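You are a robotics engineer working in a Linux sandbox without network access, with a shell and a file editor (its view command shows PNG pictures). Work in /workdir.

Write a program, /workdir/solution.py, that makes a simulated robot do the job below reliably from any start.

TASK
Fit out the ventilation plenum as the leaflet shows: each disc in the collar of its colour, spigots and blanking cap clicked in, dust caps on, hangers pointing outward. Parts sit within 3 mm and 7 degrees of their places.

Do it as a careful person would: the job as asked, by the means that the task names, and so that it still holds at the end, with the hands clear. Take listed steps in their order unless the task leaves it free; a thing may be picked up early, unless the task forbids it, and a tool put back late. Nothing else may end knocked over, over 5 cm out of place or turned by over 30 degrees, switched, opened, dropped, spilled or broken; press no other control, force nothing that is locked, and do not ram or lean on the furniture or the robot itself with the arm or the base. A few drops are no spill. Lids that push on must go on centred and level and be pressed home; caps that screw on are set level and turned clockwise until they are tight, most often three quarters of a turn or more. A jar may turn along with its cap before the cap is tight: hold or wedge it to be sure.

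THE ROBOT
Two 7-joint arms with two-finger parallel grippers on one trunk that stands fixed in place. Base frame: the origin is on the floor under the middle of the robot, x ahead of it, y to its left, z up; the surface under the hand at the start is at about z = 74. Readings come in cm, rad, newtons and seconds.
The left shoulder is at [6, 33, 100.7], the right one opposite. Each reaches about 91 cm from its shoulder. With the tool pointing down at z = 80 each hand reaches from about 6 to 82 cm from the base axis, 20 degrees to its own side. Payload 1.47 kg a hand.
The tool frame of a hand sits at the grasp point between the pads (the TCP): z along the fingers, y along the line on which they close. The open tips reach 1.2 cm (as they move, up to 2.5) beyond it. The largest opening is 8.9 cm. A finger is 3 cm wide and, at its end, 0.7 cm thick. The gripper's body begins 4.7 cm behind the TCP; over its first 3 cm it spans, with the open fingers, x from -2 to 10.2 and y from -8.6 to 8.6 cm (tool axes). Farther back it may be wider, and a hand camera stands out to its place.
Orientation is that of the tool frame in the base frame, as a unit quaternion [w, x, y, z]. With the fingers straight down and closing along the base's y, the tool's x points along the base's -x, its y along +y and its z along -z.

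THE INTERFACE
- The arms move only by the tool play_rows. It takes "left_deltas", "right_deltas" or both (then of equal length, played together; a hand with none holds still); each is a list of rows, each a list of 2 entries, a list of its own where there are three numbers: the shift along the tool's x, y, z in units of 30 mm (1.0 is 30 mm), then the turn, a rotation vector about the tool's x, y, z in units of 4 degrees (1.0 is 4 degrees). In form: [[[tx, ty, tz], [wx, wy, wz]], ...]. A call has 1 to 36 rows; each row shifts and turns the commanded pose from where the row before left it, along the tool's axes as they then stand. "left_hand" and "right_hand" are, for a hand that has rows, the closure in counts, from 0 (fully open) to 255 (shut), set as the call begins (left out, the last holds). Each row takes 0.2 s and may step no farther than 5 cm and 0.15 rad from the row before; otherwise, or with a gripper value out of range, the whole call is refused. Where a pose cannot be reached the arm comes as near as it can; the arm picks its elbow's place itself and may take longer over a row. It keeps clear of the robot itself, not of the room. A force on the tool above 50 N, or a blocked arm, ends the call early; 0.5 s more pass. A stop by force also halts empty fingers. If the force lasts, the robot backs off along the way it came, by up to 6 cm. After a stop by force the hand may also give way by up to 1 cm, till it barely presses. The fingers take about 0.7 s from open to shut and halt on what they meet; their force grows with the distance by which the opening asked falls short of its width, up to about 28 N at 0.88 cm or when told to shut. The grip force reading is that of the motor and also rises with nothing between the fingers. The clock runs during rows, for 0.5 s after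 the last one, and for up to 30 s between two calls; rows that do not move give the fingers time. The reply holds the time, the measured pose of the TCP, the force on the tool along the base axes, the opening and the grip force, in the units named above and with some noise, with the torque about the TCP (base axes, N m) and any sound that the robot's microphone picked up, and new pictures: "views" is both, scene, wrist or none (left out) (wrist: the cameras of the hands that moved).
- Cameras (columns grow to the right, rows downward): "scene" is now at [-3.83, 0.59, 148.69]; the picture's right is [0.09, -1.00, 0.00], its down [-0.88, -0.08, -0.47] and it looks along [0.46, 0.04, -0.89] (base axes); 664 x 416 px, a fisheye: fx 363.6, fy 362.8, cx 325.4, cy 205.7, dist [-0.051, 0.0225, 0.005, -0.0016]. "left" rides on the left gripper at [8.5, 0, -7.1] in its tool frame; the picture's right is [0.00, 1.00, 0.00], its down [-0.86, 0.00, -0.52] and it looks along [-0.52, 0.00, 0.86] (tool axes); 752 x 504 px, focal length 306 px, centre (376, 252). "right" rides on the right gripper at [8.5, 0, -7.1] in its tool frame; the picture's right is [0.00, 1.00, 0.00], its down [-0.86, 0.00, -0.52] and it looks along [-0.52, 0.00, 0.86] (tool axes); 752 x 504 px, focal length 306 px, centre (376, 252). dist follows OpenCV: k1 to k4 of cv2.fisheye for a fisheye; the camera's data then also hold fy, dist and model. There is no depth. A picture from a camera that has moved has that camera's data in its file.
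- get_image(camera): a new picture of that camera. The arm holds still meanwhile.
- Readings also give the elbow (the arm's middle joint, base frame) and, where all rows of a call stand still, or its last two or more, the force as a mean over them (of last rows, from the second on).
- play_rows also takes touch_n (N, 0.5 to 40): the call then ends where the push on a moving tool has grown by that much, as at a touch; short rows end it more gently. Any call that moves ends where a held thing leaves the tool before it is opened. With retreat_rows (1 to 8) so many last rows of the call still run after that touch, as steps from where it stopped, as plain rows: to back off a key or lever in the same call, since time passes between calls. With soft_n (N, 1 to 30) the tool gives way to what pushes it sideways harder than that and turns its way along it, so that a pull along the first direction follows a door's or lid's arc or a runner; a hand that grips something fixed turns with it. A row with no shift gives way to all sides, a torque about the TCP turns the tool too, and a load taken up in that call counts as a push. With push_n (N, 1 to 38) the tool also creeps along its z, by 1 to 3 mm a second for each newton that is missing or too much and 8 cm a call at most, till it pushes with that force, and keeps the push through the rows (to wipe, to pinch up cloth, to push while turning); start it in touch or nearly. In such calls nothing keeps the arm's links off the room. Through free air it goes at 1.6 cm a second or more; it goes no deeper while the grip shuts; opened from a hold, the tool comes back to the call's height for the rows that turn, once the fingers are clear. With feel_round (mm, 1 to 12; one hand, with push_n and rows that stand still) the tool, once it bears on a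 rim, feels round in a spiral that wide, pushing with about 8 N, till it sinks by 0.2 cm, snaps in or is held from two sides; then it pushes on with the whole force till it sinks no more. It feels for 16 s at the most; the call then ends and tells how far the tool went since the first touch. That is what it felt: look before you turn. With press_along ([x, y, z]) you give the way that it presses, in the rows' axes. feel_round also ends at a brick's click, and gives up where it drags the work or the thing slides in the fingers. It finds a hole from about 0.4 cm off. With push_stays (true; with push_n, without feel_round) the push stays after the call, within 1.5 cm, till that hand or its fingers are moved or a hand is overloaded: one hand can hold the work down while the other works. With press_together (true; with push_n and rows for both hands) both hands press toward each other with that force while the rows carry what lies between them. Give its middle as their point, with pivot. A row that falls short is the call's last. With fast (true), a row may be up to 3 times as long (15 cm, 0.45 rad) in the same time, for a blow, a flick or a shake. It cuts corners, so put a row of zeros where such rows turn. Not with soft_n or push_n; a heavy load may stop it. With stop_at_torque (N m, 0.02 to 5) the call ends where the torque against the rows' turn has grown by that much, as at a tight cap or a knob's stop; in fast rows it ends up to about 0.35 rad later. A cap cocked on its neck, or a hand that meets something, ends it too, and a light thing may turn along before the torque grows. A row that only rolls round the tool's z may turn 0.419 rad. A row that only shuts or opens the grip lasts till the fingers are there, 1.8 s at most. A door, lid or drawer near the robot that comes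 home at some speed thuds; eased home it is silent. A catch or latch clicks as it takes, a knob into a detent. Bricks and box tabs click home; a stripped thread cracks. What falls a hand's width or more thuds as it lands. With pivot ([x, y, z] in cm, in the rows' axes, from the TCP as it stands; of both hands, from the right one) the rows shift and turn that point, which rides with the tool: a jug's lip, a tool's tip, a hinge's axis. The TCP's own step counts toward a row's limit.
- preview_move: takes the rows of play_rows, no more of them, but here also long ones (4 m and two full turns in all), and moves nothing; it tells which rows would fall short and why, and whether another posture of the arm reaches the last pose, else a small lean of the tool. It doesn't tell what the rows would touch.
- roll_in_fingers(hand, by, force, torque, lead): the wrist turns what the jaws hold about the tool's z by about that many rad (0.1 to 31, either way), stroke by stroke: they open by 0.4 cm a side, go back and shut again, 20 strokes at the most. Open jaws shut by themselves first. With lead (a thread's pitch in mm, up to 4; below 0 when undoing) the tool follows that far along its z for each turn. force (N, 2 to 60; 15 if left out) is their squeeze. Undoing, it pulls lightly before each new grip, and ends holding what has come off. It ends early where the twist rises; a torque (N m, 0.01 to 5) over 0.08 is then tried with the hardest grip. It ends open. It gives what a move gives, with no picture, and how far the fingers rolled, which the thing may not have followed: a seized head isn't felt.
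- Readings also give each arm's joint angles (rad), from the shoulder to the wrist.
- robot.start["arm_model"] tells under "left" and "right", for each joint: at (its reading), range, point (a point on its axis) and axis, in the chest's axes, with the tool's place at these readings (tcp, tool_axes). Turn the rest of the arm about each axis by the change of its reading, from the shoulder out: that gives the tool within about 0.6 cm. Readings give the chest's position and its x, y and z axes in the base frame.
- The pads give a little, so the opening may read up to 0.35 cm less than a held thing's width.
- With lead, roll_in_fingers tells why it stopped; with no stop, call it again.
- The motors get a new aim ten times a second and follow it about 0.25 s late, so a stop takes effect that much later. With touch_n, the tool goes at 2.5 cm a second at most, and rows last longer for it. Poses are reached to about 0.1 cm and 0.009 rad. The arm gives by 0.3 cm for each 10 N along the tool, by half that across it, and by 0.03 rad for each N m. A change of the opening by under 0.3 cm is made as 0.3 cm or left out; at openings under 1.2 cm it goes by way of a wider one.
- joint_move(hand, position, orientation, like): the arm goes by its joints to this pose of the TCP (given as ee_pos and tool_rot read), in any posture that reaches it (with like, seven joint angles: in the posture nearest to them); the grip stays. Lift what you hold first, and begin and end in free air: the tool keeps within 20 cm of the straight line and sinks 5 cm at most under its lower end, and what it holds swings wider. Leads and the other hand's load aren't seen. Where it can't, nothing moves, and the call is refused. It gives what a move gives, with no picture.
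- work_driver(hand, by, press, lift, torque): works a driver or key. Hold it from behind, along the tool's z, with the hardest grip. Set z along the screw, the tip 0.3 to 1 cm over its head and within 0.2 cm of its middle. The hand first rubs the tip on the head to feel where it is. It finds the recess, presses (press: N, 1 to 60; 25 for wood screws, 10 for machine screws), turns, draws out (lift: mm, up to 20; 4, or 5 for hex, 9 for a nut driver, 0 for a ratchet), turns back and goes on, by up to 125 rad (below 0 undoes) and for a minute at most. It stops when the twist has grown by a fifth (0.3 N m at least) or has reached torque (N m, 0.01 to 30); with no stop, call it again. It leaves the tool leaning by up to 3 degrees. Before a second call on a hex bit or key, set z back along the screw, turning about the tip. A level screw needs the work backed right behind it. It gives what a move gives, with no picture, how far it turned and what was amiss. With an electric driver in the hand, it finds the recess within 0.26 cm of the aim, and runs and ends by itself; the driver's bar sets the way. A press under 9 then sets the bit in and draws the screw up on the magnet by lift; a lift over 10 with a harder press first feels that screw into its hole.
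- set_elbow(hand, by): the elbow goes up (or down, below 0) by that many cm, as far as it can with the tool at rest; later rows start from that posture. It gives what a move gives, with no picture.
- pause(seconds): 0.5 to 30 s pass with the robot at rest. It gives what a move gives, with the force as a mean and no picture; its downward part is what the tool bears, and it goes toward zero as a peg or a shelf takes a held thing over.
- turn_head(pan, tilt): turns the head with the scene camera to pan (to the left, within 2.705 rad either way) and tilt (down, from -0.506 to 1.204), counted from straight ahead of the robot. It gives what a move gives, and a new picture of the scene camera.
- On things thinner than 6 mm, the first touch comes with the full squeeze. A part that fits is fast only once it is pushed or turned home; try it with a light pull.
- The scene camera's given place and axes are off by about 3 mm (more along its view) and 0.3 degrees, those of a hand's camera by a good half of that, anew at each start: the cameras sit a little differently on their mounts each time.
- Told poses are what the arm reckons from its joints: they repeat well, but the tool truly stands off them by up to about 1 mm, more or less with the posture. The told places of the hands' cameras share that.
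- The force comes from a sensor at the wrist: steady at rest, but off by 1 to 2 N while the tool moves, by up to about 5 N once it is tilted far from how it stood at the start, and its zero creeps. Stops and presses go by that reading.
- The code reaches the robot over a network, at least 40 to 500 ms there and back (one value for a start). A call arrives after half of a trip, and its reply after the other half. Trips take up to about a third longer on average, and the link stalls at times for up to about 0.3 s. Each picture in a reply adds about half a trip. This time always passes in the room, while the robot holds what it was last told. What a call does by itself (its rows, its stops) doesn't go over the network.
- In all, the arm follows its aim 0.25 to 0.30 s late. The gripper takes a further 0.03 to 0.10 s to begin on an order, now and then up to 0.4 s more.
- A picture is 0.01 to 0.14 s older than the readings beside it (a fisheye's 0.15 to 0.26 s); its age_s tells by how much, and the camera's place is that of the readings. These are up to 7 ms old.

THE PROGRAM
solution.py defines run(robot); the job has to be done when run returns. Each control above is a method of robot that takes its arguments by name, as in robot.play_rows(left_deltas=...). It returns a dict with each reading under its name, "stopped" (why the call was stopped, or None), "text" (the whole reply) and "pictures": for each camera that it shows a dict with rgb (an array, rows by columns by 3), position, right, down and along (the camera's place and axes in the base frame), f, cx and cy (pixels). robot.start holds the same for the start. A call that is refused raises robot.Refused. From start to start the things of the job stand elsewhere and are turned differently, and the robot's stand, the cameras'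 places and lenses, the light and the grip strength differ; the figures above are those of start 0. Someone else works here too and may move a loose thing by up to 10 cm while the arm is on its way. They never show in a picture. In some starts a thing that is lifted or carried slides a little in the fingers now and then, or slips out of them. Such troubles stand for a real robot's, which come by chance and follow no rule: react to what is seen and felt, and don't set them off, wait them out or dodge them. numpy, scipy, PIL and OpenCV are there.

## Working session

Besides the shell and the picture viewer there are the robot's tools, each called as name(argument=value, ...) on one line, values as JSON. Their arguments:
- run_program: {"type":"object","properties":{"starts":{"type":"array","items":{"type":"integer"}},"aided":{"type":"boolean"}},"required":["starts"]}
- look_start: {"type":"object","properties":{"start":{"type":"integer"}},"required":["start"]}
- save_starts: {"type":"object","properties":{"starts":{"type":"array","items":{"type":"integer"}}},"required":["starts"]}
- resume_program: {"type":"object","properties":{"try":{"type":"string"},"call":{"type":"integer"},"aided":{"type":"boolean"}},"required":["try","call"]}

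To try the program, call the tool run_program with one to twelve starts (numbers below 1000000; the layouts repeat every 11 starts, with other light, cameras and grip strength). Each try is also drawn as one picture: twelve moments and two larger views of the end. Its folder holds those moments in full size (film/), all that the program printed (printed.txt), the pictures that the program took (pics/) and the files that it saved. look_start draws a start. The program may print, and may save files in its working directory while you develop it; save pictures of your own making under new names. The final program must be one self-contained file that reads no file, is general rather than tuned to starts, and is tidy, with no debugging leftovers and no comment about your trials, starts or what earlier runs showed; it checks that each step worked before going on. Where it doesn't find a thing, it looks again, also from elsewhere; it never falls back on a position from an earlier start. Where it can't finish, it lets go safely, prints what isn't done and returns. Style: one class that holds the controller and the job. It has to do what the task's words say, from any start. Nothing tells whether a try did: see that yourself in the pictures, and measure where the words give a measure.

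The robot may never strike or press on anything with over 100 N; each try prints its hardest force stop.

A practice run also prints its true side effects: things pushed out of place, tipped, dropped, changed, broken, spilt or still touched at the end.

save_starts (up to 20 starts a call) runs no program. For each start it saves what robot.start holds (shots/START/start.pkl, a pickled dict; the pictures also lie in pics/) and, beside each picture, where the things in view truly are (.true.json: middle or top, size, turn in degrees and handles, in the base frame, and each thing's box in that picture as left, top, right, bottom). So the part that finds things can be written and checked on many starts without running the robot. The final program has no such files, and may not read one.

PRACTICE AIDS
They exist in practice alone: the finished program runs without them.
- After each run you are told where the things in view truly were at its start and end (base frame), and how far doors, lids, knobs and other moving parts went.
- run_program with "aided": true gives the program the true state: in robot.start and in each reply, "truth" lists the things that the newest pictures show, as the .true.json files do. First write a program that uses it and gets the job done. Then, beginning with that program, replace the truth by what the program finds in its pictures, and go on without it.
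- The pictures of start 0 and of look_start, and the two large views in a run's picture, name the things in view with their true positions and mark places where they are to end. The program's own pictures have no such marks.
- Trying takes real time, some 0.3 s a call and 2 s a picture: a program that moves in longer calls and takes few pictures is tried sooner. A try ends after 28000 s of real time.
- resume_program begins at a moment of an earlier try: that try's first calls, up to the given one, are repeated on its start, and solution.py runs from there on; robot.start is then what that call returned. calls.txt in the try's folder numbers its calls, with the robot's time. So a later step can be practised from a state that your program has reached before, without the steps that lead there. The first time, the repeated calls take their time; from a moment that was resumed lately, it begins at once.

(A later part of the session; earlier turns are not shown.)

```bash
cd /workdir && ls && wc src/*.py && cat src/00_head.py src/10_shapes.py
```

```text
base.py
cal0.pkl
cal0L.npy
dv.py
e1.py
kin.py
lib.py
mg.py
mont.py
pics
runs
shots
solution.py
src
start0
t1.py
t10.py
t11.py
t12.py
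t2.py
t3.py
t4.py
t5.py
t6.py
t7.py
t8.py
t9.py
tplan.py
v
w0.pkl
w1.pkl
w10.pkl
w2.pkl
w3.pkl
w4.pkl
w5.pkl
w6.pkl
w7.pkl
w8.pkl
w9.pkl
   99   361  2908 src/00_head.py
  217  1586 12017 src/10_shapes.py
  224  1488 11784 src/20_vision.py
  165   856  7428 src/30_maps.py
   80   573  4221 src/40_arm.py
  489  2665 25240 src/50_job.py
 1274  7529 63598 total
"""Fit out the ventilation plenum in the leaflet's order: hangers, discs, blanking cap, spigots, dust caps.

Parts are found by colour and measured by fitting their outlines to the hand cameras' pictures.
Grasps are planned against a height map of the bench and the arms' kinematics.
Lengths are in cm, forces in N and angles in degrees; joint angles and rotation vectors are in rad.
"""
import itertools
import math
from functools import lru_cache
from types import SimpleNamespace as Record

import cv2
import numpy as np

cv2.setNumThreads(1)


# ---------------------------------------------------------------- poses (4 x 4 matrices)

UP = np.array([0.0, 0.0, 1.0])


def pose(position=(0, 0, 0), turn=(0, 0, 0)):
    """Pose from a position and either a rotation vector or a rotation matrix."""
    turn = np.asarray(turn, float)
    T = np.eye(4)
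    T[:3, :3] = turn if turn.ndim == 2 else cv2.Rodrigues(turn)[0]
    T[:3, 3] = position
    return T


def spin(axis, degrees):
    return pose(turn=np.eye(3)["xyz".index(axis)] * math.radians(degrees))


def inverse(T):
    return pose(-T[:3, 3] @ T[:3, :3], T[:3, :3].T)


def apply(T, points):
    """Points moved by a pose, or by each of a stack of poses."""
    points = np.asarray(points, float)
    if T.ndim == 2:
        return points @ T[:3, :3].T + T[:3, 3]
    return points @ T[:, :3, :3].transpose(0, 2, 1) + T[:, None, :3, 3]


def lifted(T, height):
    return pose(UP * height) @ T


def turn_of(T):
    return cv2.Rodrigues(np.ascontiguousarray(T[:3, :3]))[0].ravel()


def from_quaternion(position, quaternion):
    axis = np.array(quaternion[1:], float)
    return pose(position, 2 * math.atan2(np.linalg.norm(axis), quaternion[0]) * unit(axis))


def quaternion_of(T):
    half = np.linalg.norm(turn_of(T)) / 2
    return [math.cos(half), *(math.sin(half) * unit(turn_of(T))).tolist()]


def turn_between(A, B):
    return math.degrees(np.linalg.norm(turn_of(inverse(A) @ B)))


def tilt_of(T):
    return math.degrees(math.acos(np.clip(T[2, 2], -1, 1)))


def gap(A, B):
    """Level distance between the origins of two poses."""
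    return float(np.linalg.norm(A[:2, 3] - B[:2, 3]))


def stepped(T, step, frame):
    """The pose shifted by step[:3] and turned by step[3:], both in the given frame."""
    return frame @ pose(step[:3], step[3:]) @ inverse(frame) @ T


def unit(vectors):
    return vectors / np.maximum(np.linalg.norm(vectors, axis=-1, keepdims=True), 1e-9)


def grid(*axes):
    return np.stack(np.meshgrid(*axes, indexing="ij"), -1).reshape(-1, len(axes)).astype(float)


def span(limit, step):
    """Evenly spaced values from -limit to limit."""
    return np.linspace(-limit, limit, 2 * round(limit / step) + 1)


def circle(radius, count, height=0.0):
    angles = np.arange(count) * 2 * np.pi / count
    return np.column_stack([radius * np.cos(angles), radius * np.sin(angles), np.full(count, height)])


# ---------------------------------------------------------------- shapes

def edge_samples(points, tangents, one_face, other_face):
    """Points on edges, each with its tangent and the normals of the two faces that meet there."""
    return np.stack(np.broadcast_arrays(points, tangents, one_face, other_face), 1)


def block(x, y, z, spacing=0.35):
    ends = np.sort(np.array([x, y, z], float))
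    axes, edges = np.eye(3), []
    for a, b, c in ((0, 1, 2), (1, 2, 0), (2, 0, 1)):
        length = ends[a, 1] - ends[a, 0]
        count = max(1, round(length / spacing))
        run = np.outer(ends[a, 0] + (np.arange(count) + 0.5) * length / count, axes[a])
        for i, j in itertools.product((0, 1), repeat=2):
            points = run + ends[b, i] * axes[b] + ends[c, j] * axes[c]
            edges.append(edge_samples(points, axes[a], axes[b] * (2 * i - 1), axes[c] * (2 * j - 1)))
    return Record(edges=np.concatenate(edges), corners=grid(*ends), ends=ends, radii=None)


def tube(outer, inner, z, centre=(0, 0), sides=48, spacing=0.4):
    radial, middle = circle(1, sides), np.array([*centre, 0.0])
    around = np.cross(UP, radial)
    edges = [edge_samples(middle + radius * radial + height * UP, around, side * radial, end * UP)
             for radius, side in ((outer, 1), (inner, -1)) if radius for height, end in zip(z, (-1, 1))]
    facet = around * math.tan(math.pi / sides)
    edges += [edge_samples(middle + outer * radial + height * UP, UP, radial - facet, radial + facet)
              for height in np.arange(z[0] + spacing, z[1] - spacing / 2, spacing)]
    ends = np.array([(c - outer, c + outer) for c in centre] + [z])
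    corners = np.concatenate([middle + circle(outer, 24, height) for height in z])
    return Record(edges=np.concatenate(edges), corners=corners, ends=ends, radii=(outer, inner))


def marking(points, tangents):
    """A line on a surface, which shows from every side."""
    return edge_samples(points, tangents, UP, -UP)


def ring(radius, count, centre):
    return marking(circle(radius, count) + centre, np.cross(UP, circle(1, count)))


def shape(*solids, markings=()):
    corners = np.concatenate([solid.corners for solid in solids])
    middle = (corners.min(0) + corners.max(0)) / 2
    return Record(solids=solids, edges=np.concatenate([solid.edges for solid in solids] + list(markings)),
                  corners=corners, middle=middle, radius=np.linalg.norm(corners - middle, axis=1).max())


def hidden(body, T, points, eye, margin):
    """Which points a shape at a pose, grown by a margin, hides from the eye."""
    points, eye = apply(inverse(T), points), apply(inverse(T), eye)
    rays = eye - points + 1e-9
    covered = np.zeros(len(points), bool)
    for solid in body.solids:
        low, high = (solid.ends[:, 0] - margin - points) / rays, (solid.ends[:, 1] + margin - points) / rays
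        enter, leave = np.minimum(low, high).max(1).clip(min=0), np.maximum(low, high).min(1).clip(max=1)
        if solid.radii is None:
            covered |= enter < leave
            continue
        offset, run = points[:, :2] - solid.ends[:2].mean(1), (rays[:, :2] ** 2).sum(1)
        nearest = -(offset * rays[:, :2]).sum(1) / run
        miss = (offset ** 2).sum(1) - nearest ** 2 * run
        outer, bore = (np.sqrt((radius ** 2 - miss).clip(min=0) / run)
                       for radius in (solid.radii[0] + margin, solid.radii[1] and solid.radii[1] - margin))
        enter, leave = np.maximum(enter, nearest - outer), np.minimum(leave, nearest + outer)
        covered |= (enter < leave) & ((enter < nearest - bore) | (leave > nearest + bore))
    return covered


def resting(body, turn, centre):
    """The pose in which a shape, turned so, touches the plane z = 0 with a point of it over the origin."""
    x, y, _ = apply(turn, centre)
    return pose((-x, -y, -apply(turn, body.corners)[:, 2].min())) @ turn


# ---------------------------------------------------------------- the hand

FULL_OPENING = 8.88
CAMERA, CAMERA_SLANT = np.array([8.5, 0.0, -7.1]), 31.1
DOWN = spin("y", 180)


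def tip_reach(opening):
    """How far the fingertips stand beyond the TCP; the fingers swing on links."""
    return math.sqrt(5.5 ** 2 - (opening / 2 - 0.9) ** 2) - 2.99


@lru_cache(maxsize=32)
def fingers(narrow, wide):
    """The room that the fingers and the palm take while the opening goes from wide to narrow."""
    tip, solids = tip_reach(narrow), [block((-2.1, 2.1), (-5.1, 5.1), (-7.5, -4.7), 1.0)]
    for side in (-1, 1):
        for half, inner, outer, back, front in ((1.5, 0, 0.75, 0.9, 0), (1.6, 0, 1.3, 4.0, 0.9),
                                                (1.3, -0.6, 2.4, 5.2, 3.9), (1.0, -0.6, 3.5, 6.4, 5.0),
                                                (1.0, -0.6, 4.2, 9.5, 6.2)):
            solids.append(block((-half, half), (side * (narrow / 2 + inner), side * (wide / 2 + outer)),
                                (tip - back, tip - front), 0.75))
    return shape(*solids)


HOUSING = shape(block((-3.6, 3.6), (-5.2, 5.2), (-15, -7), 1.2), block((-5.4, -3), (-2, 2), (-13, -7.8), 1.2),
                block((6.8, 10.3), (-1.6, 1.6), (-9, -5.4), 0.8), block((3, 7), (-0.7, 0.7), (-11.5, -8), 1.2),
                tube(6, 0, (-32, -15), sides=16, spacing=2.5))


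@lru_cache(maxsize=32)
def hand_points(narrow, wide):
    bodies = (fingers(narrow, wide), HOUSING)
    return np.concatenate([body.edges[:, 0] for body in bodies] + [body.corners for body in bodies])


# ---------------------------------------------------------------- the things of the job

BENCH_HEIGHT = 74.0
LID, COLLAR_TOP = 7.5, 8.9
COLLARS = [(0.345 + 4.14 * row, 8.48 * column) for row in (1, -1) for column in (1, 0, -1)]
PLENUM = shape(block((-9.18, 9.18), (-13.45, 13.45), (0, LID), 0.5),
               *[tube(3.03, 2.64, (LID, COLLAR_TOP), centre) for centre in COLLARS],
               *[tube(2.8, 1.72, (LID - 0.1, LID), centre) for centre in COLLARS],
               *[block((-2.4, 2.4), (side * 13.4, side * 14.6), (2.65, 6.65)) for side in (-1, 1)],
               *[block((end * 9.1, end * 10.8), (side * 6.7, side * 10.7), (0, 1.2), 2)
                 for end in (-1, 1) for side in (-1, 1)])
RACK = shape(block((-3, 3), (-7.5, 7.5), (0, 0.6)),
             *[block((-2.93, 2.93), (y - 1, y + 1), (0.6, 3.1)) for y in (-3, 4.5)])
LEAFLET, LEAFLET_LEAN, LEAFLET_TOP = shape(block((0, 0.05), (-21, 21), (0.5, 30.2), 1.0)), 30, 27
LEAFLET_ROOM = shape(*[block((height / 2 - 0.3, 17), (-21.5, 21.5), (0, height + 2.25), 50)
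                       for height in np.arange(0, LEAFLET_TOP, 2.25)])

DISC = shape(tube(2.52, 0, (0, 0.4)), tube(0.6, 0, (0.4, 2.2), sides=16, spacing=0.7),
             markings=[ring(0.35, 8, hole) for hole in circle(1.36, 6, 0.39)])
BLANKING_CAP = shape(tube(2.45, 0, (0, 1.0)), tube(3.0, 0, (1.0, 1.4)),
                     block((-1.75, 1.75), (-0.37, 0.37), (1.4, 3.2), 0.5))
SPIGOT = shape(tube(2.45, 2.3, (0, 1.0)), tube(3.05, 2.3, (1.0, 1.4)), tube(2.8, 2.56, (1.4, 5.4)),
               markings=[ring(2.8, 48, height * UP) for height in (4.0, 4.3)])
DUST_CAP = shape(tube(2.4, 0, (0, 1.2)), tube(2.9, 0, (1.2, 1.5)), block((-1.72, 1.72), (-0.37, 0.37), (1.5, 3.3), 0.5))
HANGER = shape(block((0, 0.2), (-2, 2), (0.05, 8.5)), block((0, 3), (-2, 2), (8.25, 8.5)),
               tube(0.82, 0, (8.5, 8.7), (1.68, 0), sides=16),
               markings=[marking(grid([0], np.linspace(-1.8, 1.8, 10), [8.5]), (0, 1, 0))])


def rests(body, tilts, period, step, centre=None, height=0.0):
    """Poses in which a shape may lie on the bench: each tilt at headings up to its period."""
    centre = body.middle if centre is None else centre
    return [lifted(resting(body, spin("z", heading) @ spin("y", tilt), centre), height)
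            for tilt in tilts for heading in range(0, period, step)]


def grasp(point, lean, bite, width):
    """The tool's pose, leaning about its closing line, with its fingertips bite cm past a point."""
    return pose(point) @ spin("y", lean) @ DOWN @ pose((0, 0, bite - tip_reach(width)))


def grip(width, play, period, choices):
    """Ways to hold a part: for each choice of grasp and cost, a row of the tool poses that its symmetry makes alike."""
    tools = [[spin("z", heading) @ tool for heading in range(0, 360, period)] for tool, _ in choices]
    return Record(width=width, opening=round(width + play, 1), tools=np.array(tools),
                  costs=np.array([cost for _, cost in choices]))


def top_grip(width, floor, bite, period, headings=(0,)):
    """Grasps from above on a knob, rib or tube, with the fingertips just clear of the plate under it."""
    choices = []
    for lean, heading in itertools.product(range(-30, 31, 10), headings):
        height = floor + 0.25 + 1.5 * abs(math.sin(math.radians(lean))) + bite * math.cos(math.radians(lean))
        choices.append((spin("z", heading) @ grasp((0, 0, height), lean, bite, width), (lean / 18) ** 2))
    return grip(width, 1.3, period, choices)


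def rim_grip(width, height, bite, period):
    """Grasps from all sides across a round part's rim, for moving it about."""
    return grip(width, 1.4, period, [(spin("z", heading) @ grasp((0, 0, height), lean, bite, width), 1.0)
                                     for heading in range(0, period, 20) for lean in range(0, 360, 15)])


def hanger_grip(points, leans, bites):
    """Grasps across a hanger's width; the camera is best placed where it sees the back of the plate."""
    return grip(4.0, 1.4, 360, [(grasp(point, -lean, bite, 4.0) @ spin("z", flip),
                                 ((lean - 32) / 30) ** 2 + flip / 120 + (max(bites) - bite))
                                for point in points for lean in leans for bite in bites for flip in (0, 180)])


# How each kind of thing is found:
#   probe: the height at which its colour shows; spread: how far from that colour its rests are centred;
#   slack: how far a fit may move it from a pose of rest.
# How it is fitted:
#   grips: the first is for fitting it, the others only for moving it about; seat: its height on the plenum;
#   entry: how deep it goes in; push: the force that takes it home; clicks: whether that is heard.
FLAT, FREE = (0.5, 0.5, 0.03, 0, 0, 5), (0.5, 0.5, 0.3, 4, 4, 5)
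HANGER_BEND = (0.6, 0, 7.6)
RACK_KIND = Record(body=RACK, probe=1.0, spread=-1, slack=FLAT, rests=rests(RACK, [0], 360, 6))
KINDS = {
    "hanger": Record(
        body=HANGER, probe=2.0, spread=0.9, slack=FREE,
        rests=rests(HANGER, [71, 82, 93], 360, 8, HANGER_BEND) + rests(HANGER, [65], 360, 8, HANGER_BEND, 0.3),
        grips=[hanger_grip([HANGER_BEND], range(12, 53, 5), (0.6, 0.9, 1.2)),
               hanger_grip([HANGER_BEND, (0.1, 0, 6), (0.1, 0, 4.5)], range(-180, 180, 15), (0.5, 0.9))],
        period=360, lays=rests(HANGER, [71.3], 360, 30), seat=2.95, entry=3.7, push=5, clicks=False),
    "disc": Record(
        body=DISC, probe=0.4, spread=-1, slack=FLAT, rests=rests(DISC, [0], 60, 10),
        grips=[top_grip(1.2, 0.4, 0.7, 60, range(0, 60, 15))],
        period=60, lays=rests(DISC, [0], 1, 1), seat=LID, entry=1.4, push=6, clicks=False),
    "blanking cap": Record(
        body=BLANKING_CAP, probe=1.4, spread=-1, slack=FLAT, rests=rests(BLANKING_CAP, [0], 180, 10),
        grips=[top_grip(0.8, 1.4, 0.7, 180), rim_grip(6.0, 1.2, 0.4, 180)],
        period=180, lays=rests(BLANKING_CAP, [0], 180, 30), seat=LID + 0.4, entry=1.0, push=36, clicks=True),
    "spigot": Record(
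        body=SPIGOT, probe=2.5, spread=-1, slack=FLAT, rests=rests(SPIGOT, [0], 1, 1),
        grips=[top_grip(5.6, 1.4, 1.6, 15), rim_grip(5.6, 3.4, 1.0, 15)],
        period=15, lays=rests(SPIGOT, [0], 1, 1), seat=LID + 0.4, entry=1.0, push=36, clicks=True),
    "dust cap": Record(
        body=DUST_CAP, probe=1.5, spread=-1, slack=FLAT, rests=rests(DUST_CAP, [0], 180, 10),
        grips=[top_grip(0.8, 1.5, 0.7, 180), rim_grip(5.8, 1.35, 0.4, 180)],
        period=180, lays=rests(DUST_CAP, [0], 180, 30), seat=LID + 4.6, entry=1.2, push=22, clicks=False),
}
```

```bash
cd /workdir && cat src/20_vision.py src/30_maps.py
```

```text
# ---------------------------------------------------------------- pictures

# Hues as log(R / B) and log(G / sqrt(R B)), counted from the hue of the bench top.
HUES = {"bench": (0, 0), "grey": (-0.21, 0), "wood": (0.27, 0.05), "red": (0.75, -0.42), "orange": (0.95, 0.03),
        "yellow": (0.9, 0.42), "green": (-0.28, 0.5), "blue": (-0.9, -0.1), "purple": (-0.47, -0.48)}
DISC_COLOURS = ("orange", "yellow", "green", "blue", "purple")
CHANNELS = np.array([[1 / 3, 1 / 3, 1 / 3], [1, 0, -1], [-0.5, 1, -0.5]], np.float32)
SUBLEVELS = 64


def log_levels(colours):
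    """Log brightness and the two hues of each pixel."""
    return cv2.transform(np.log(colours / np.float32(SUBLEVELS) + 16), CHANNELS)


def develop(picture, hand, tool, opening, mount):
    """A view: smoothed colours, the strength and direction of edges, the pixels clear of the hand, and the camera."""
    colours = cv2.GaussianBlur(picture["rgb"].astype(np.int16) * SUBLEVELS, (0, 0), 0.7)
    levels = log_levels(colours)
    dx, dy = (cv2.Sobel(levels, cv2.CV_32F, *order, scale=1 / 8) for order in ((1, 0), (0, 1)))
    xx, yy, xy = (cv2.GaussianBlur(np.einsum("ijk,ijk->ij", a, b), (0, 0), 0.7)
                  for a, b in ((dx, dx), (dy, dy), (dx, dy)))
    grain = np.dstack([xx - yy, 2 * xy]) / (xx + yy + 0.03 ** 2)[..., None]
    told = pose(picture["position"], np.array([picture[axis] for axis in ("right", "down", "along")]).T)
    told = pose(told[:3, 3], turn_of(told))
    view = Record(colours=colours, grain=(grain * 127).astype(np.int8), hand=hand, tool=tool, told=told,
                  camera=told @ mount, focal=picture["f"], centre=np.array([picture["cx"], picture["cy"]]) - 0.5)
    view.free = clear_of(view, [apply(tool, np.maximum(solid.corners, (-99, -99, -6)))
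                                for solid in fingers(round(opening, 1), round(opening, 1)).solids], 4)
    return view


def clear_of(view, hulls, margin):
    """The pixels that lie clear, by a margin, of the picture's border and of the hulls of some sets of points."""
    covered = np.ones(view.colours.shape[:2], np.uint8)
    covered[1:-1, 1:-1] = 0
    for corners in hulls:
        cv2.fillConvexPoly(covered, cv2.convexHull(project(view, corners).clip(-9999, 9999).astype(np.int32)), 1)
    return cv2.dilate(covered, np.ones((2 * margin + 1,) * 2, np.uint8)) == 0


def hulls_of(things):
    return [apply(thing.pose, solid.corners) for thing in things for solid in thing.body.solids]


def project(view, points):
    local = apply(inverse(view.camera), points)
    return local[..., :2] / np.maximum(local[..., 2:], 0.1) * view.focal + view.centre


def lookup(image, pixels):
    """The nearest pixels of an image; those outside it come from its border."""
    columns = (pixels[..., 0] + 0.5).clip(0, image.shape[1] - 1).astype(np.intp)
    rows = (pixels[..., 1] + 0.5).clip(0, image.shape[0] - 1).astype(np.intp)
    return image.reshape(-1, *image.shape[2:]).take(rows * image.shape[1] + columns, axis=0)


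def bench_level(views):
    """Brightness and hue of the bench top: the commonest brownish colour in these views."""
    levels = np.concatenate([log_levels(view.colours[::4, ::4])[view.free[::4, ::4]] for view in views])
    level = np.array([0, 0.27, 0])
    for width in (0.15, 0.12, 0.08):
        level = np.median(levels[np.abs(levels[:, 1:] - level[1:]).max(1) < width], axis=0)
    return level


def sort_colours(view, bench):
    """Give each pixel the number of its nearest hue, and its brightness over that of the bench."""
    levels = log_levels(view.colours) - bench.astype(np.float32)
    nearest = np.full(levels.shape[:2], np.inf, np.float32)
    view.hues = np.zeros(levels.shape[:2], np.uint8)
    for number, (a, b) in enumerate(HUES.values()):
        distance = (levels[..., 1] - a) ** 2 + (levels[..., 2] - b) ** 2
        view.hues[distance < nearest] = number
        nearest = np.minimum(nearest, distance)
    view.brightness = (levels[..., 0] * 50).clip(-127, 127).astype(np.int8)


def showing(view, pixels, colour):
    """Which pixels have a colour; black and white are the dark and the bright greys."""
    if colour in HUES:
        return lookup(view.hues, pixels) == list(HUES).index(colour)
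    brightness = lookup(view.brightness, pixels) / 50
    if colour == "white":
        return (showing(view, pixels, "grey") | showing(view, pixels, "bench")) & (brightness > 0.4)
    return showing(view, pixels, "grey") & (brightness < -0.15)


def colour_share(views, points, colour, others=()):
    """For each point, the share of the views that show a colour there; none counts where it shows another thing."""
    agree, seen, hulls = np.zeros(len(points)), np.full(len(points), 1e-6), hulls_of(others)
    for view in views:
        pixels = project(view, points)
        free = lookup(view.free & clear_of(view, hulls, 1), pixels)
        agree += showing(view, pixels, colour) & free
        seen += free
    return agree / seen


# ---------------------------------------------------------------- outlines

def outline(view, body, T, others=()):
    """The points of a shape's outline that a view shows, and the normals of the outline in the picture."""
    eye = view.camera[:3, 3]
    sight = apply(inverse(T), eye) - body.edges[:, 0]
    edges = body.edges[(body.edges[:, 2] * sight).sum(1) * (body.edges[:, 3] * sight).sum(1) < 0]
    points, tangents = apply(T, edges[:, 0]), edges[:, 1] @ T[:3, :3].T
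    shown = lookup(view.free, project(view, points)) & ~hidden(body, T, points, eye, -0.02)
    middle = apply(T, body.middle)
    way = unit(eye - middle)
    for other in others:
        apart = apply(other.pose, other.body.middle) - middle
        if np.linalg.norm(apart - way * max(apart @ way, 0)) < body.radius + other.body.radius:
            shown &= ~hidden(other.body, other.pose, points, eye, 0.1)
    points, tangents = points[shown], tangents[shown]
    along = unit(project(view, points + 0.01 * tangents) - project(view, points))
    return points, along[:, ::-1] * (1, -1)


def agreement(view, pixels, normals):
    """From -1 to 1: how clearly the picture has an edge with that normal at each pixel."""
    grain = lookup(view.grain, pixels)
    a, b = normals[..., 0], normals[..., 1]
    return grain[..., 0] * ((a * a - b * b) / 127) + grain[..., 1] * (2 * a * b / 127)


def match_shifts(views, body, T, shifts, others=()):
    """For each shift of a shape from a pose, how well its outline lies on edges in the views."""
    total, count = np.zeros(len(shifts)), 30
    for view in views:
        points, normals = outline(view, body, T, others)
        stride = 1 + len(points) * len(shifts) // 100000
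        points, normals = points[::stride], normals[::stride]
        total += agreement(view, project(view, points + shifts[:, None]), normals).sum(1) * stride
        count += len(points) * stride
    return total / count


def best_match(views, body, T, frame, turns, shifts, others=()):
    """The pose that suits the views best among some turns and shifts of T in a frame; small changes are preferred."""
    turned = [stepped(T, np.r_[0, 0, 0, np.radians(turn)], frame) for turn in turns]
    shifts = shifts @ frame[:3, :3].T
    scores = np.array([match_shifts(views, body, candidate, shifts, others) for candidate in turned])
    scores -= 0.002 * np.linalg.norm(turns, axis=1)[:, None] + 0.03 * np.linalg.norm(shifts, axis=1)
    turn, shift = np.unravel_index(scores.argmax(), scores.shape)
    return pose(shifts[shift]) @ turned[turn]


def edge_terms(view, body, T, others, reach):
    """Pair the outline's points with picture edges up to reach pixels away.

    Gives the points, how their pixels move across the outline as they move, the misses and the weights.
    """
    points, normals = outline(view, body, T, others)
    if not len(points):
        return Record(points=points, slopes=points, misses=np.zeros(0), weights=np.zeros(0), support=np.zeros(0))
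    offsets = np.arange(-reach - 1, reach + 1.1, 0.5)
    probes = project(view, points)[:, None] + normals[:, None] * offsets[:, None]
    profile = cv2.remap(view.colours, probes.astype(np.float32), None, cv2.INTER_LINEAR,
                        borderMode=cv2.BORDER_REPLICATE) @ CHANNELS.T
    change = np.linalg.norm(profile[:, 2:] - profile[:, :-2], axis=2)
    before, here, after = change[:, :-2], change[:, 1:-1], change[:, 2:]
    clarity = agreement(view, probes[:, 2:-2], normals[:, None]).clip(min=0) * ((here >= before) & (here > after))
    best = np.arange(len(points)), (clarity * np.sqrt(here) * np.exp(-(offsets[2:-2] / reach) ** 2)).argmax(1)
    between = (after - before)[best] / np.maximum((2 * here - before - after)[best], 1e-6) / 4
    misses = offsets[2:-2][best[1]] + between.clip(-0.25, 0.25)
    local = apply(inverse(view.camera), points)
    scale = view.focal / local[:, 2]
    slopes = np.column_stack([normals, -(normals * local[:, :2]).sum(1) / local[:, 2]]) * scale[:, None]
    return Record(points=points, slopes=slopes @ view.camera[:3, :3].T, misses=misses,
                  weights=clarity[best] / (1 + (misses / (0.4 * reach)) ** 2),
                  support=clarity[best] * (np.abs(misses) < 0.8 + 0.04 * scale))


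def jacobian(terms, frame):
    """How the outline's pixels move as its points are stepped in a frame."""
    turning = np.cross(terms.points - frame[:3, 3], terms.slopes)
    return np.hstack([terms.slopes @ frame[:3, :3], turning @ frame[:3, :3]])


def stiffness(slack):
    """The weight of a prior that lets a pose shift by slack[:3] cm and turn by slack[3:] degrees."""
    return 1 / np.maximum(np.r_[slack[:3], np.radians(slack[3:])], 1e-5) ** 2


def fit(views, body, T, slack, others=(), frame=None, reaches=(4, 3, 2, 2, 1.5)):
    """Move a shape from a pose onto the edges in the views; gives the pose and the share of its outline seen."""
    frame = pose(apply(T, body.middle)) if frame is None else frame
    step, prior = np.zeros(6), stiffness(slack)
    for reach in reaches:
        normal, pull, support = np.diag(prior), -prior * step, []
        for view in views:
            terms = edge_terms(view, body, stepped(T, step, frame), others, reach)
            J = jacobian(terms, frame @ pose(step[:3]))
            normal = normal + J.T * terms.weights @ J
            pull = pull + J.T * terms.weights @ terms.misses
            support.extend(terms.support)
        step = step + np.linalg.solve(normal, pull)
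    return stepped(T, step, frame), sum(support) / (len(support) + 10)


def calibrate(views, T, mounts):
    """Fit the plenum's pose and the errors of both cameras' mounts together; gives the pose and the mounts."""
    hands = list(mounts)
    prior = np.concatenate([stiffness((5, 5, 0.03, 0, 0, 10))] + [stiffness((0.03, 0.03, 0.05, 0.04, 0.04, 0.04))] * 2)
    steps = np.concatenate([np.zeros(6)] + [np.r_[mounts[hand][:3, 3], turn_of(mounts[hand])] for hand in hands])
    steps[2] = T[2, 3] - BENCH_HEIGHT
    start = lifted(T, -steps[2])
    for reach in (7, 6, 5, 4, 3, 2, 2, 1.5):
        normal, pull = np.diag(prior), -prior * steps
        for view in views:
            terms = edge_terms(view, PLENUM, T, (), reach)
            J, column = np.zeros((len(terms.points), 18)), 6 + 6 * hands.index(view.hand)
            J[:, :6], J[:, column:column + 6] = jacobian(terms, T), -jacobian(terms, view.camera)
            normal = normal + J.T * terms.weights @ J
            pull = pull + J.T * terms.weights @ terms.misses
        steps = steps + np.linalg.solve(normal, pull)
        T = start @ pose(steps[:3], steps[3:6])
        mounts = {hand: pose(step[:3], step[3:]) for hand, step in zip(hands, steps[6:].reshape(2, 6))}
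        for view in views:
            view.camera = view.told @ mounts[view.hand]
    return T, mounts


# ---------------------------------------------------------------- maps of the bench

CELL = 0.3
MAP_ORIGIN, MAP_SIZE = np.array([5.0, -90.0]), (600, 370)


def cells_of(points):
    """Map coordinates, as the column and row of a picture, of points in the base frame."""
    return (np.asarray(points)[..., :2] - MAP_ORIGIN) / CELL


def points_of(mask, height):
    return np.column_stack([np.column_stack([columns, rows]) * CELL + MAP_ORIGIN, np.full(len(rows), height)])


def paint(image, points, value):
    """Fill the convex hull of points on a map."""
    hull = cv2.convexHull(np.round(cells_of(points) * 16).astype(np.int32))
    return cv2.fillConvexPoly(image, hull, float(value), shift=4)


def region(points):
    return paint(np.zeros(MAP_SIZE, np.uint8), points, 1) > 0


def brush(radius):
    return cv2.getStructuringElement(cv2.MORPH_ELLIPSE, (2 * round(radius / CELL) + 1,) * 2)


def grown(mask, radius):
    """A mask grown by a radius, or shrunk if that is negative."""
    return (cv2.dilate if radius > 0 else cv2.erode)(mask.astype(np.uint8), brush(abs(radius))) > 0


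def around(point, radius):
    return region(circle(radius, 32) + point)


def patches(mask):
    """The connected parts of a mask, the largest first."""
    _, labels, stats, _ = cv2.connectedComponentsWithStats(mask.astype(np.uint8))
    return (labels == number + 1 for number in np.argsort(-stats[1:, cv2.CC_STAT_AREA]))


def colour_map(views, colour, area, height, others=()):
    shares = np.zeros(MAP_SIZE, np.float32)
    shares[area] = colour_share(views, points_of(area, height), colour, others)
    return shares


def height_map(things, ground, omit=None):
    """The ground raised to the tops of the things' solids, without the round solids that are centred on omit."""
    heights = np.zeros(MAP_SIZE, np.float32)
    for corners in sorted(hulls_of(things), key=lambda corners: corners[:, 2].max()):
        if omit is None or len(corners) == 8 or np.linalg.norm(corners.mean(0)[:2] - omit[:2, 3]) > 0.5:
            paint(heights, corners, corners[:, 2].max())
    return np.maximum(heights, ground)


def widened(heights, margin):
    return cv2.dilate(heights, brush(margin))


def headroom(heights, tools, points):
    """For each pose, how far the lowest of the points that ride with it stands over a height map."""
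    room = []
    for first in range(0, len(tools), 100):
        moved = apply(tools[first:first + 100], points)
        room.extend((moved[..., 2] - lookup(heights, cells_of(moved))).min(1))
    return np.array(room)


# ---------------------------------------------------------------- finding things

def find_plenum(views):
    """The plenum's pose from its pattern of coloured collars, or None."""
    area = region(grid((20, 95), (-55, 55)))
    shares = [colour_map(views, colour, area, BENCH_HEIGHT + COLLAR_TOP - 0.4) for colour in DISC_COLOURS]
    ring = brush(3.1).astype(np.float32)
    ring[3:-3, 3:-3] -= brush(2.2)
    rings = np.max([cv2.filter2D(share, -1, ring / ring.sum()) for share in shares], axis=0)
    places = points_of(grown(rings > 0.25, 12) & area, BENCH_HEIGHT)
    if not len(places):
        return None
    found = []
    for heading in range(-88, 90, 4):
        offsets = apply(spin("z", heading), [(*centre, 0) for centre in COLLARS])
        score = lookup(rings, cells_of(places[:, None] + offsets)).sum(1)
        found.append((score.max(), pose(places[score.argmax()]) @ spin("z", heading)))
    T = max(found, key=lambda item: item[0])[1]
    T, support = fit(views, PLENUM, T, (1, 1, 0.1, 0, 0, 3), reaches=(8, 6, 6, 5, 5, 4))
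    return T if support > 0.2 else None


def collar_colours(views, plenum):
    """The colour of each collar."""
    colours = DISC_COLOURS + ("black",)
    rims = [apply(plenum, circle(2.85, 24, COLLAR_TOP) + (*centre, 0)) for centre in COLLARS]
    shares = [{colour: colour_share(views, rim, colour).mean() for colour in colours} for rim in rims]
    return max(itertools.permutations(colours), key=lambda order: sum(map(dict.get, shares, order)))


def find_bench(views, plenum):
    """The bench top: the rectangle, square to the plenum, as far as the bench's colour goes."""
    xs, ys = np.arange(-40, 45, 0.5), np.arange(-70, 70, 0.5)
    top = colour_share(views, apply(plenum, grid(xs, ys, [0])), "bench").reshape(len(xs), -1) > 0.55

    def extent(places, filled):
        gaps = np.r_[places[0], places[(filled < 0.25) & (np.abs(places) > 19)], places[-1]]
        return gaps[gaps < 0].max(), gaps[gaps > 0].min()
    return region(apply(plenum, grid(extent(xs, top[:, np.abs(ys) < 55].mean(1)),
                                     extent(ys, top[np.abs(xs) < 18].mean(0)), [0])))


def find_leaflet(views, area, plenum):
    """The pose of the middle of the leaflet's foot, or None."""
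    level = plenum.pose[2, 3]
    white = grown(grown(colour_map(views, "white", area, level, [plenum]) > 0.6, -0.6), 0.6)
    core = grown(grown(white, 4), -6)
    if not core.any():
        return None
    sheet = points_of(grown(next(patches(core)), 4.5) & white, level)

    def foot(heading):
        local = apply(spin("z", -heading), sheet)
        return local[local[:, 0] < np.percentile(local[:, 0], 0.5) + 2]
    heading = max(range(-25, 26), key=lambda heading: len(foot(heading)))
    T = spin("z", heading) @ pose(foot(heading).mean(0) - (1, 0, 0))
    shifts = grid(span(1.5, 0.3), span(10, 0.3), [0]) @ T[:3, :3].T
    T = pose(shifts[match_shifts(views, LEAFLET, T @ spin("y", LEAFLET_LEAN), shifts).argmax()]) @ T
    leaning, _ = fit(views, LEAFLET, T @ spin("y", LEAFLET_LEAN), (1, 1, 0.1, 0, 0, 3), frame=T, reaches=(8, 6, 4, 3, 2))
    return leaning @ spin("y", -LEAFLET_LEAN)


def clearest(views, point, others, count):
    """The nearest few views that show a point."""
    def shows(view):
        eye = view.camera[:3, 3]
        return lookup(view.free, project(view, point)) and not any(
            hidden(other.body, other.pose, point[None], eye, 0)[0] for other in others)
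    return sorted(filter(shows, views), key=lambda view: np.linalg.norm(view.camera[:3, 3] - point))[:count]


def find_things(views, kind, colour, area, level, others):
    """Fitted poses and their support for the things of a kind and colour in an area, the best first."""
    tinted = colour_map(views, colour, area, level + kind.probe, others) > 0.4
    tinted = grown(tinted, 0.3) & grown(grown(tinted, -0.3), 0.6)
    found = []
    for patch in patches(grown(grown(tinted, 2), kind.spread - 2) & area):
        places = points_of(patch, level)
        middle = places[np.linalg.norm(places - places.mean(0), axis=1).argmin()]
        near = clearest(views, middle + UP * kind.probe, others, 4)
        if not near:
            continue
        scores = np.array([match_shifts(near, kind.body, pose(middle) @ rest, places - middle) for rest in kind.rests])
        while scores.max() > 0.18:
            rest, place = np.unravel_index(scores.argmax(), scores.shape)
            found.append(fit(near, kind.body, pose(places[place]) @ kind.rests[rest], kind.slack, others))
            scores[:, np.linalg.norm(places - places[place], axis=1) < 4] = 0
    tops = cv2.erode(height_map(others, np.float32(0)), brush(0.6))
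    return sorted((item for item in found if headroom(tops, item[0][None], kind.body.edges[:, 0])[0] > -1),
                  key=lambda item: -item[1])
```

```bash
cd /workdir && cat src/40_arm.py && cat lib.py tplan.py t9.py
```

```text
# ---------------------------------------------------------------- the arms

SIDES = {"left": 1, "right": -1}


def arm_model(start, hand):
    """An arm's joints and tool in the base frame, as they stand at the joint angles of the start."""
    model, chest = start["arm_model"][hand], pose(start["chest position"], np.transpose(start["chest axes"]))
    points, axes = apply(chest, model["point"]), unit(np.array(model["axis"]) @ chest[:3, :3].T)
    twists = np.zeros((7, 4, 4))
    twists[:, :3, :3], twists[:, :3, 3] = np.cross(np.eye(3), axes[:, None]), np.cross(points, axes)
    tool = chest @ pose(model["tcp"], turn_of(np.transpose(model["tool_axes"])))
    return Record(at=np.array(model["at"]), points=points, axes=axes, twists=twists, tool=tool,
                  roll_sense=np.sign(axes[6] @ tool[:3, 2]))


def postures(arm, tools):
    """Joint angles with the elbow up for a stack of tool poses, and how far each pose is missed."""
    used = [0, 1, 3, 4, 5]
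    angles = np.tile([0, 0.2, 0, 1.7, 0, 1.2, 0], (len(tools), 1))
    wrist = tools[:, :3, 3] - 20 * tools[:, :3, 2] - arm.points[0]
    angles[:, 0] = arm.axes[0, 2] * np.arctan2(wrist[:, 1], wrist[:, 0])
    for _ in range(10):
        links = [np.tile(np.eye(4), (len(tools), 1, 1))]
        for twist, change in zip(arm.twists, (angles - arm.at).T[..., None, None]):
            links.append(links[-1] @ (np.eye(4) + np.sin(change) * twist + (1 - np.cos(change)) * (twist @ twist)))
        reached = links[7] @ arm.tool
        axes = np.stack([links[joint][:, :3, :3] @ arm.axes[joint] for joint in used], 1)
        levers = reached[:, None, :3, 3] - np.hstack([apply(links[joint], arm.points[[joint]]) for joint in used])
        J = np.concatenate([np.cross(axes, levers), 20 * np.cross(axes, reached[:, None, :3, 2])], 2)
        miss = np.hstack([(tools - reached)[:, :3, 3], 20 * (tools - reached)[:, :3, 2]])
        angles[:, used] += np.linalg.solve(J @ J.transpose(0, 2, 1) + np.eye(5), J @ miss[..., None])[..., 0].clip(-0.5, 0.5)
        angles[:, 3] = angles[:, 3].clip(min=0.45)
    sine, cosine = ((tools[:, :3, 0] * reached[:, :3, axis]).sum(1) for axis in (1, 0))
    angles[:, 6] = arm.roll_sense * np.arctan2(sine, cosine)
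    return angles, np.linalg.norm(miss, axis=1)


def strain(arm, tools):
    """How awkward each tool pose is for an arm; infinite where it is out of reach."""
    angles, miss = postures(arm, tools)
    _, shoulder, _, elbow, twist, wrist, roll = angles.T
    reached = ((miss < 0.1) & (shoulder > -1.1) & (elbow > 0.55) & (elbow < 2.95)
               & (np.abs(twist) < 1.3) & (wrist > 0.3) & (np.abs(roll) < 2.85))
    return np.where(reached, (roll / 2.6) ** 4 + (twist / 1.3) ** 4 + ((elbow - 1.8) / 1.2) ** 4, np.inf)


def way_between(A, B, roll=0.0, count=90):
    """Poses along the straight line from A to B, with the wrist rolling by so many rad on the way."""
    swing = turn_of(B @ pose(turn=-roll * UP) @ inverse(A))
    way = np.array([pose(turn=share * swing) @ A @ pose(turn=share * roll * UP) for share in np.linspace(0, 1, count)])
    way[:, :3, 3] = np.linspace(A[:3, 3], B[:3, 3], count)
    return way


def arched(way, levels):
    """A way raised, in one gentle arch, to at least these heights of the tool."""
    apart = np.linalg.norm(way[:, None, :2, 3] - way[:, :2, 3], axis=2)
    levels = (np.maximum(levels, way[:, 2, 3]) - 0.6 * apart).max(1)
    way = way.copy()
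    way[:, 2, 3] = np.minimum(np.maximum.accumulate(levels), np.maximum.accumulate(levels[::-1])[::-1])
    return way


def eased(way):
    """The poses of a way at which fast rows end, so that the tool starts and stops gently."""
    shifts = np.linalg.norm(np.diff(way[:, :3, 3], axis=0), axis=1)
    turns = np.linalg.norm(np.diff(way[:, :3, :3], axis=0), axis=(1, 2)) / math.sqrt(2)
    done = np.r_[0, np.cumsum(np.maximum(shifts / 6, turns / 0.24))]
    if done[-1] < 0.003:
        return []
    shares = np.linspace(0, 1, math.ceil(done[-1] + 0.8) + 1)[1:]
    return list(way[np.searchsorted(done, (3 - 2 * shares) * shares ** 2 * done[-1] - 1e-9)])


def row_between(A, B):
    step = inverse(A) @ B
    return [(step[:3, 3] / 3).tolist(), (np.degrees(turn_of(step)) / 4).tolist()]
import glob,pickle,os,time,sys
exec(''.join(open(f).read() for f in sorted(glob.glob('/workdir/src/*.py'))))
np.set_printoptions(precision=2,suppress=True,linewidth=200)
def q2T(p,q):
    q=np.array(q,float);q/=np.linalg.norm(q);s=np.linalg.norm(q[1:]);return pose(p,q[1:]/max(s,1e-12)*2*math.atan2(s,q[0]))
def load(f,hand=None,mount=np.eye(4)):
    D=pickle.load(open(f,'rb'));st=D['st']
    hand=hand or min(('left','right'),key=lambda h:abs(np.linalg.norm(np.array(st[h+'_ee_pos'])-D['pic']['position'])-11.08))
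    v=develop(D['pic'],hand,q2T(st[hand+'_ee_pos'],st[hand+'_tool_rot']),st[hand+'_grip_width'],mount);v.rgb=D['pic']['rgb'];v.truth=D.get('truth');return v
def draw(v,items,c=None,w=400,h=400,S=3,others=(),mask=False):
    c=project(v,apply(items[0][1],items[0][0].middle)) if c is None else np.array(c)
    rgb=v.rgb.copy()
    if mask: rgb[~v.free,2]=120
    M=np.array([[S,0,w/2-c[0]*S],[0,S,h/2-c[1]*S]]);im=cv2.warpAffine(rgb,M,(w,h),flags=cv2.INTER_CUBIC)
    for b,T in items:
        t=edge_terms(v,b,T,others,1.5)
        for u,s in zip(project(v,t.points),t.support):
            q=np.int32(np.round(M@[u[0],u[1],1]))
            if 0<=q[0]<w-1 and 0<=q[1]<h-1: im[q[1]:q[1]+2,q[0]:q[0]+2]=(0,255,255) if s>.4 else (255,0,255)
    return im
def sheet(f,ims,cols):
    ims=list(ims)+[ims[0]*0]*(-len(ims)%cols)
    cv2.imwrite(f,np.vstack([np.hstack(ims[i:i+cols]) for i in range(0,len(ims),cols)])[:,:,::-1])
def yaw(T): return math.degrees(math.atan2(T[1,0],T[0,0]))
def truth_pose(t):
    n=t['name'];b=DISC if 'disc' in n else DUST_CAP if 'dust' in n else BLANKING_CAP if 'black' in n else SPIGOT if 'spig' in n else HANGER
    R=spin('z',t['yaw'])@spin('y',t['tilt']);return b,pose(t['centre'])@R@pose(-(b.middle if b is not HANGER else np.array([1.5,0,4.25])))
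from lib import *
# offline: survey from saved pictures, then plan the whole job with instant moves
class R: pass
def world(k):
    f=f'/workdir/w{k}.pkl';st=pickle.load(open(f'shots/{k}/start.pkl','rb'));r=R();r.start=st;J=PlenumJob(r)
    if not os.path.exists(f):
        vs=[load(f) for f in sorted(glob.glob(f'runs/005_start{k}/s_*.pkl'))]+[J.view_from(st['pictures'][h],h) for h in SIDES]
        for h in SIDES:
            b=bench_level([v for v in vs if v.hand==h])
            for v in vs:
                if v.hand==h: sort_colours(v,b)
        T,m=calibrate(vs,find_plenum(vs),J.mounts);T[2,3]=74;J.plenum=Record(body=PLENUM,pose=T);J.bench=find_bench(vs,T);L=find_leaflet(vs,J.bench,J.plenum)
        J.fixtures=[J.plenum,Record(body=LEAFLET_ROOM,pose=L)];rack=find_things(vs,RACK_KIND,'wood',grown(J.bench,-3),74,J.fixtures)[0];J.fixtures.append(Record(body=RACK,pose=rack[0]))
        cols=collar_colours(vs,T);J.list_seats(cols);J.take_stock(vs,J.bench);print(k,len(J.parts),'rack',rack[1])
        pickle.dump((T,J.bench,L,rack[0],cols,[(p.name,p.colour,p.pose) for p in J.parts]),open(f,'wb'));J=PlenumJob(r)
    T,J.bench,L,rack,cols,parts=pickle.load(open(f,'rb'));J.plenum=Record(body=PLENUM,pose=T);J.fixtures=[J.plenum,Record(body=LEAFLET_ROOM,pose=L),Record(body=RACK,pose=rack)];J.list_seats(cols)
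    J.parts=[Record(name=n,colour=c,kind=KINDS[n],body=KINDS[n].body,pose=P) for n,c,P in parts]
    for h,s in SIDES.items(): J.state[h+'_ee_pos']=[31,38*s,111];J.state[h+'_tool_rot']=quaternion_of(spin('z',180)@DOWN)
    return J
if __name__=='__main__':
  for k in map(int,sys.argv[1:]):
    J=world(k);t0=time.time();out=[]
    for name in KINDS:
        for i in range(12):
            seats=[s for s in J.seats if s.name==name and not s.part]
            if not seats or not any(p.name==name for p in J.parts): break
            try: p=J.plan(seats)
            except RuntimeError: out.append(f'NOPLAN {name} {[q.pose[:3,3] for q in J.parts if q.name==name]}');break
            part=p.source.part;J.hand=p.hand;lean=180-tilt_of(part.pose@p.grasp);lean2=180-tilt_of(p.goal@p.grasp)
            if p.cost>2.5 or not p.target.seat or name=='hanger': out.append(f"{name[:4]} {p.hand[0]} {p.cost:.1f} ({part.pose[0,3]:.0f},{part.pose[1,3]:.0f}) {lean:.0f}/{lean2:.0f}"+('' if p.target.seat else f' VIA {p.goal[:2,3]} w{p.grip.width}'))
            part.pose=p.goal
            if p.target.seat: p.target.seat.part=part;J.parts=[q for q in J.parts if q is not part]
    print(k,round(time.time()-t0),'s:',' | '.join(out))
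from lib import *
ims=[]
for k in map(int,sys.argv[1:]):
    t0=time.time()
    vs=[load(f) for f in sorted(glob.glob(f'runs/005_start{k}/s_*.pkl'))]
    st=pickle.load(open(f'shots/{k}/start.pkl','rb'))
    vs+=[develop(st['pictures'][h],h,q2T(st[h+'_ee_pos'],st[h+'_tool_rot']),st[h+'_grip_width'],np.eye(4)) for h in SIDES]
    for h in('left','right'):
        b=bench_level([v for v in vs if v.hand==h])
        for v in vs:
            if v.hand==h: sort_colours(v,b)
    T=find_plenum(vs);T0=T
    T,m=calibrate(vs,T,dict(left=np.eye(4),right=np.eye(4)));print(k,'plenum',T[:3,3],round(yaw(T),2),[c[:2] for c in collar_colours(vs,T)],[m[h][:3,3] for h in m],round(time.time()-t0,1))
    bench=find_bench(vs,T);P=Record(body=PLENUM,pose=T)
    free=bench&~grown(region(apply(T,PLENUM.solids[0].corners)),.3)
    L=Record(body=LEAFLET_ROOM,pose=find_leaflet(vs,free,P));print('  leaflet',L.pose[:3,3]-T[:3,3],round(yaw(L.pose),1),[(round(s,2),round(tilt_of(Q),1)) for Q,s in [fit(vs,LEAFLET,L.pose@spin('y',30),(.3,.3,.3,0,3,1),frame=L.pose)]])
    free=grown(bench,-1)
    truth={(t['name'],tuple(t['centre'])):t for v in vs[:6] for t in v.truth or []};things=[P,L];out=[]
    for name,col,n in [('rack','wood',1)]+[('disc',c,1) for c in DISC_COLOURS]+[('dust cap','red',5),('spigot','grey',5),('blanking cap','black',1),('hanger','grey',2)]:
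        K=KINDS.get(name,RACK_KIND)
        t1=time.time();f=find_things(vs,K,col,free,74,things);s=f'{col} {name} {time.time()-t1:.1f}s:'
        for i,(Q,sup) in enumerate(f[:n+1]):
            b=K.body;c=apply(Q,b.middle if name!='hanger' else (1.5,0,4.25))
            tt=min([t for t in truth.values() if name in t['name']],key=lambda t:np.linalg.norm(t['centre']-c),default=None)
            e=np.linalg.norm(tt['centre']-c) if tt else -1;per={'disc':60,'hanger':360,'spigot':1}.get(name,180)
            s+=f' {sup:.2f}/{e:.1f}'+(f"/t{tilt_of(Q):.0f},{tt['tilt']}" if name=='hanger' and tt and e<2 else '')
            if i<n and sup>.3:
                things.append(Record(body=b,pose=Q))
        if name in('hanger','spigot','blanking cap'): out.append(s)
    print('  ',' | '.join(out),len(things),round(time.time()-t0,1))
    H=height_map(things,np.where(bench,74,70).astype(np.float32));ims.append(cv2.applyColorMap(np.clip((H-70)*14,0,255).astype(np.uint8),cv2.COLORMAP_TURBO).transpose(1,0,2)[::-1,::-1,::-1])
sheet('v/a%s.png'%sys.argv[1],ims,3)
```

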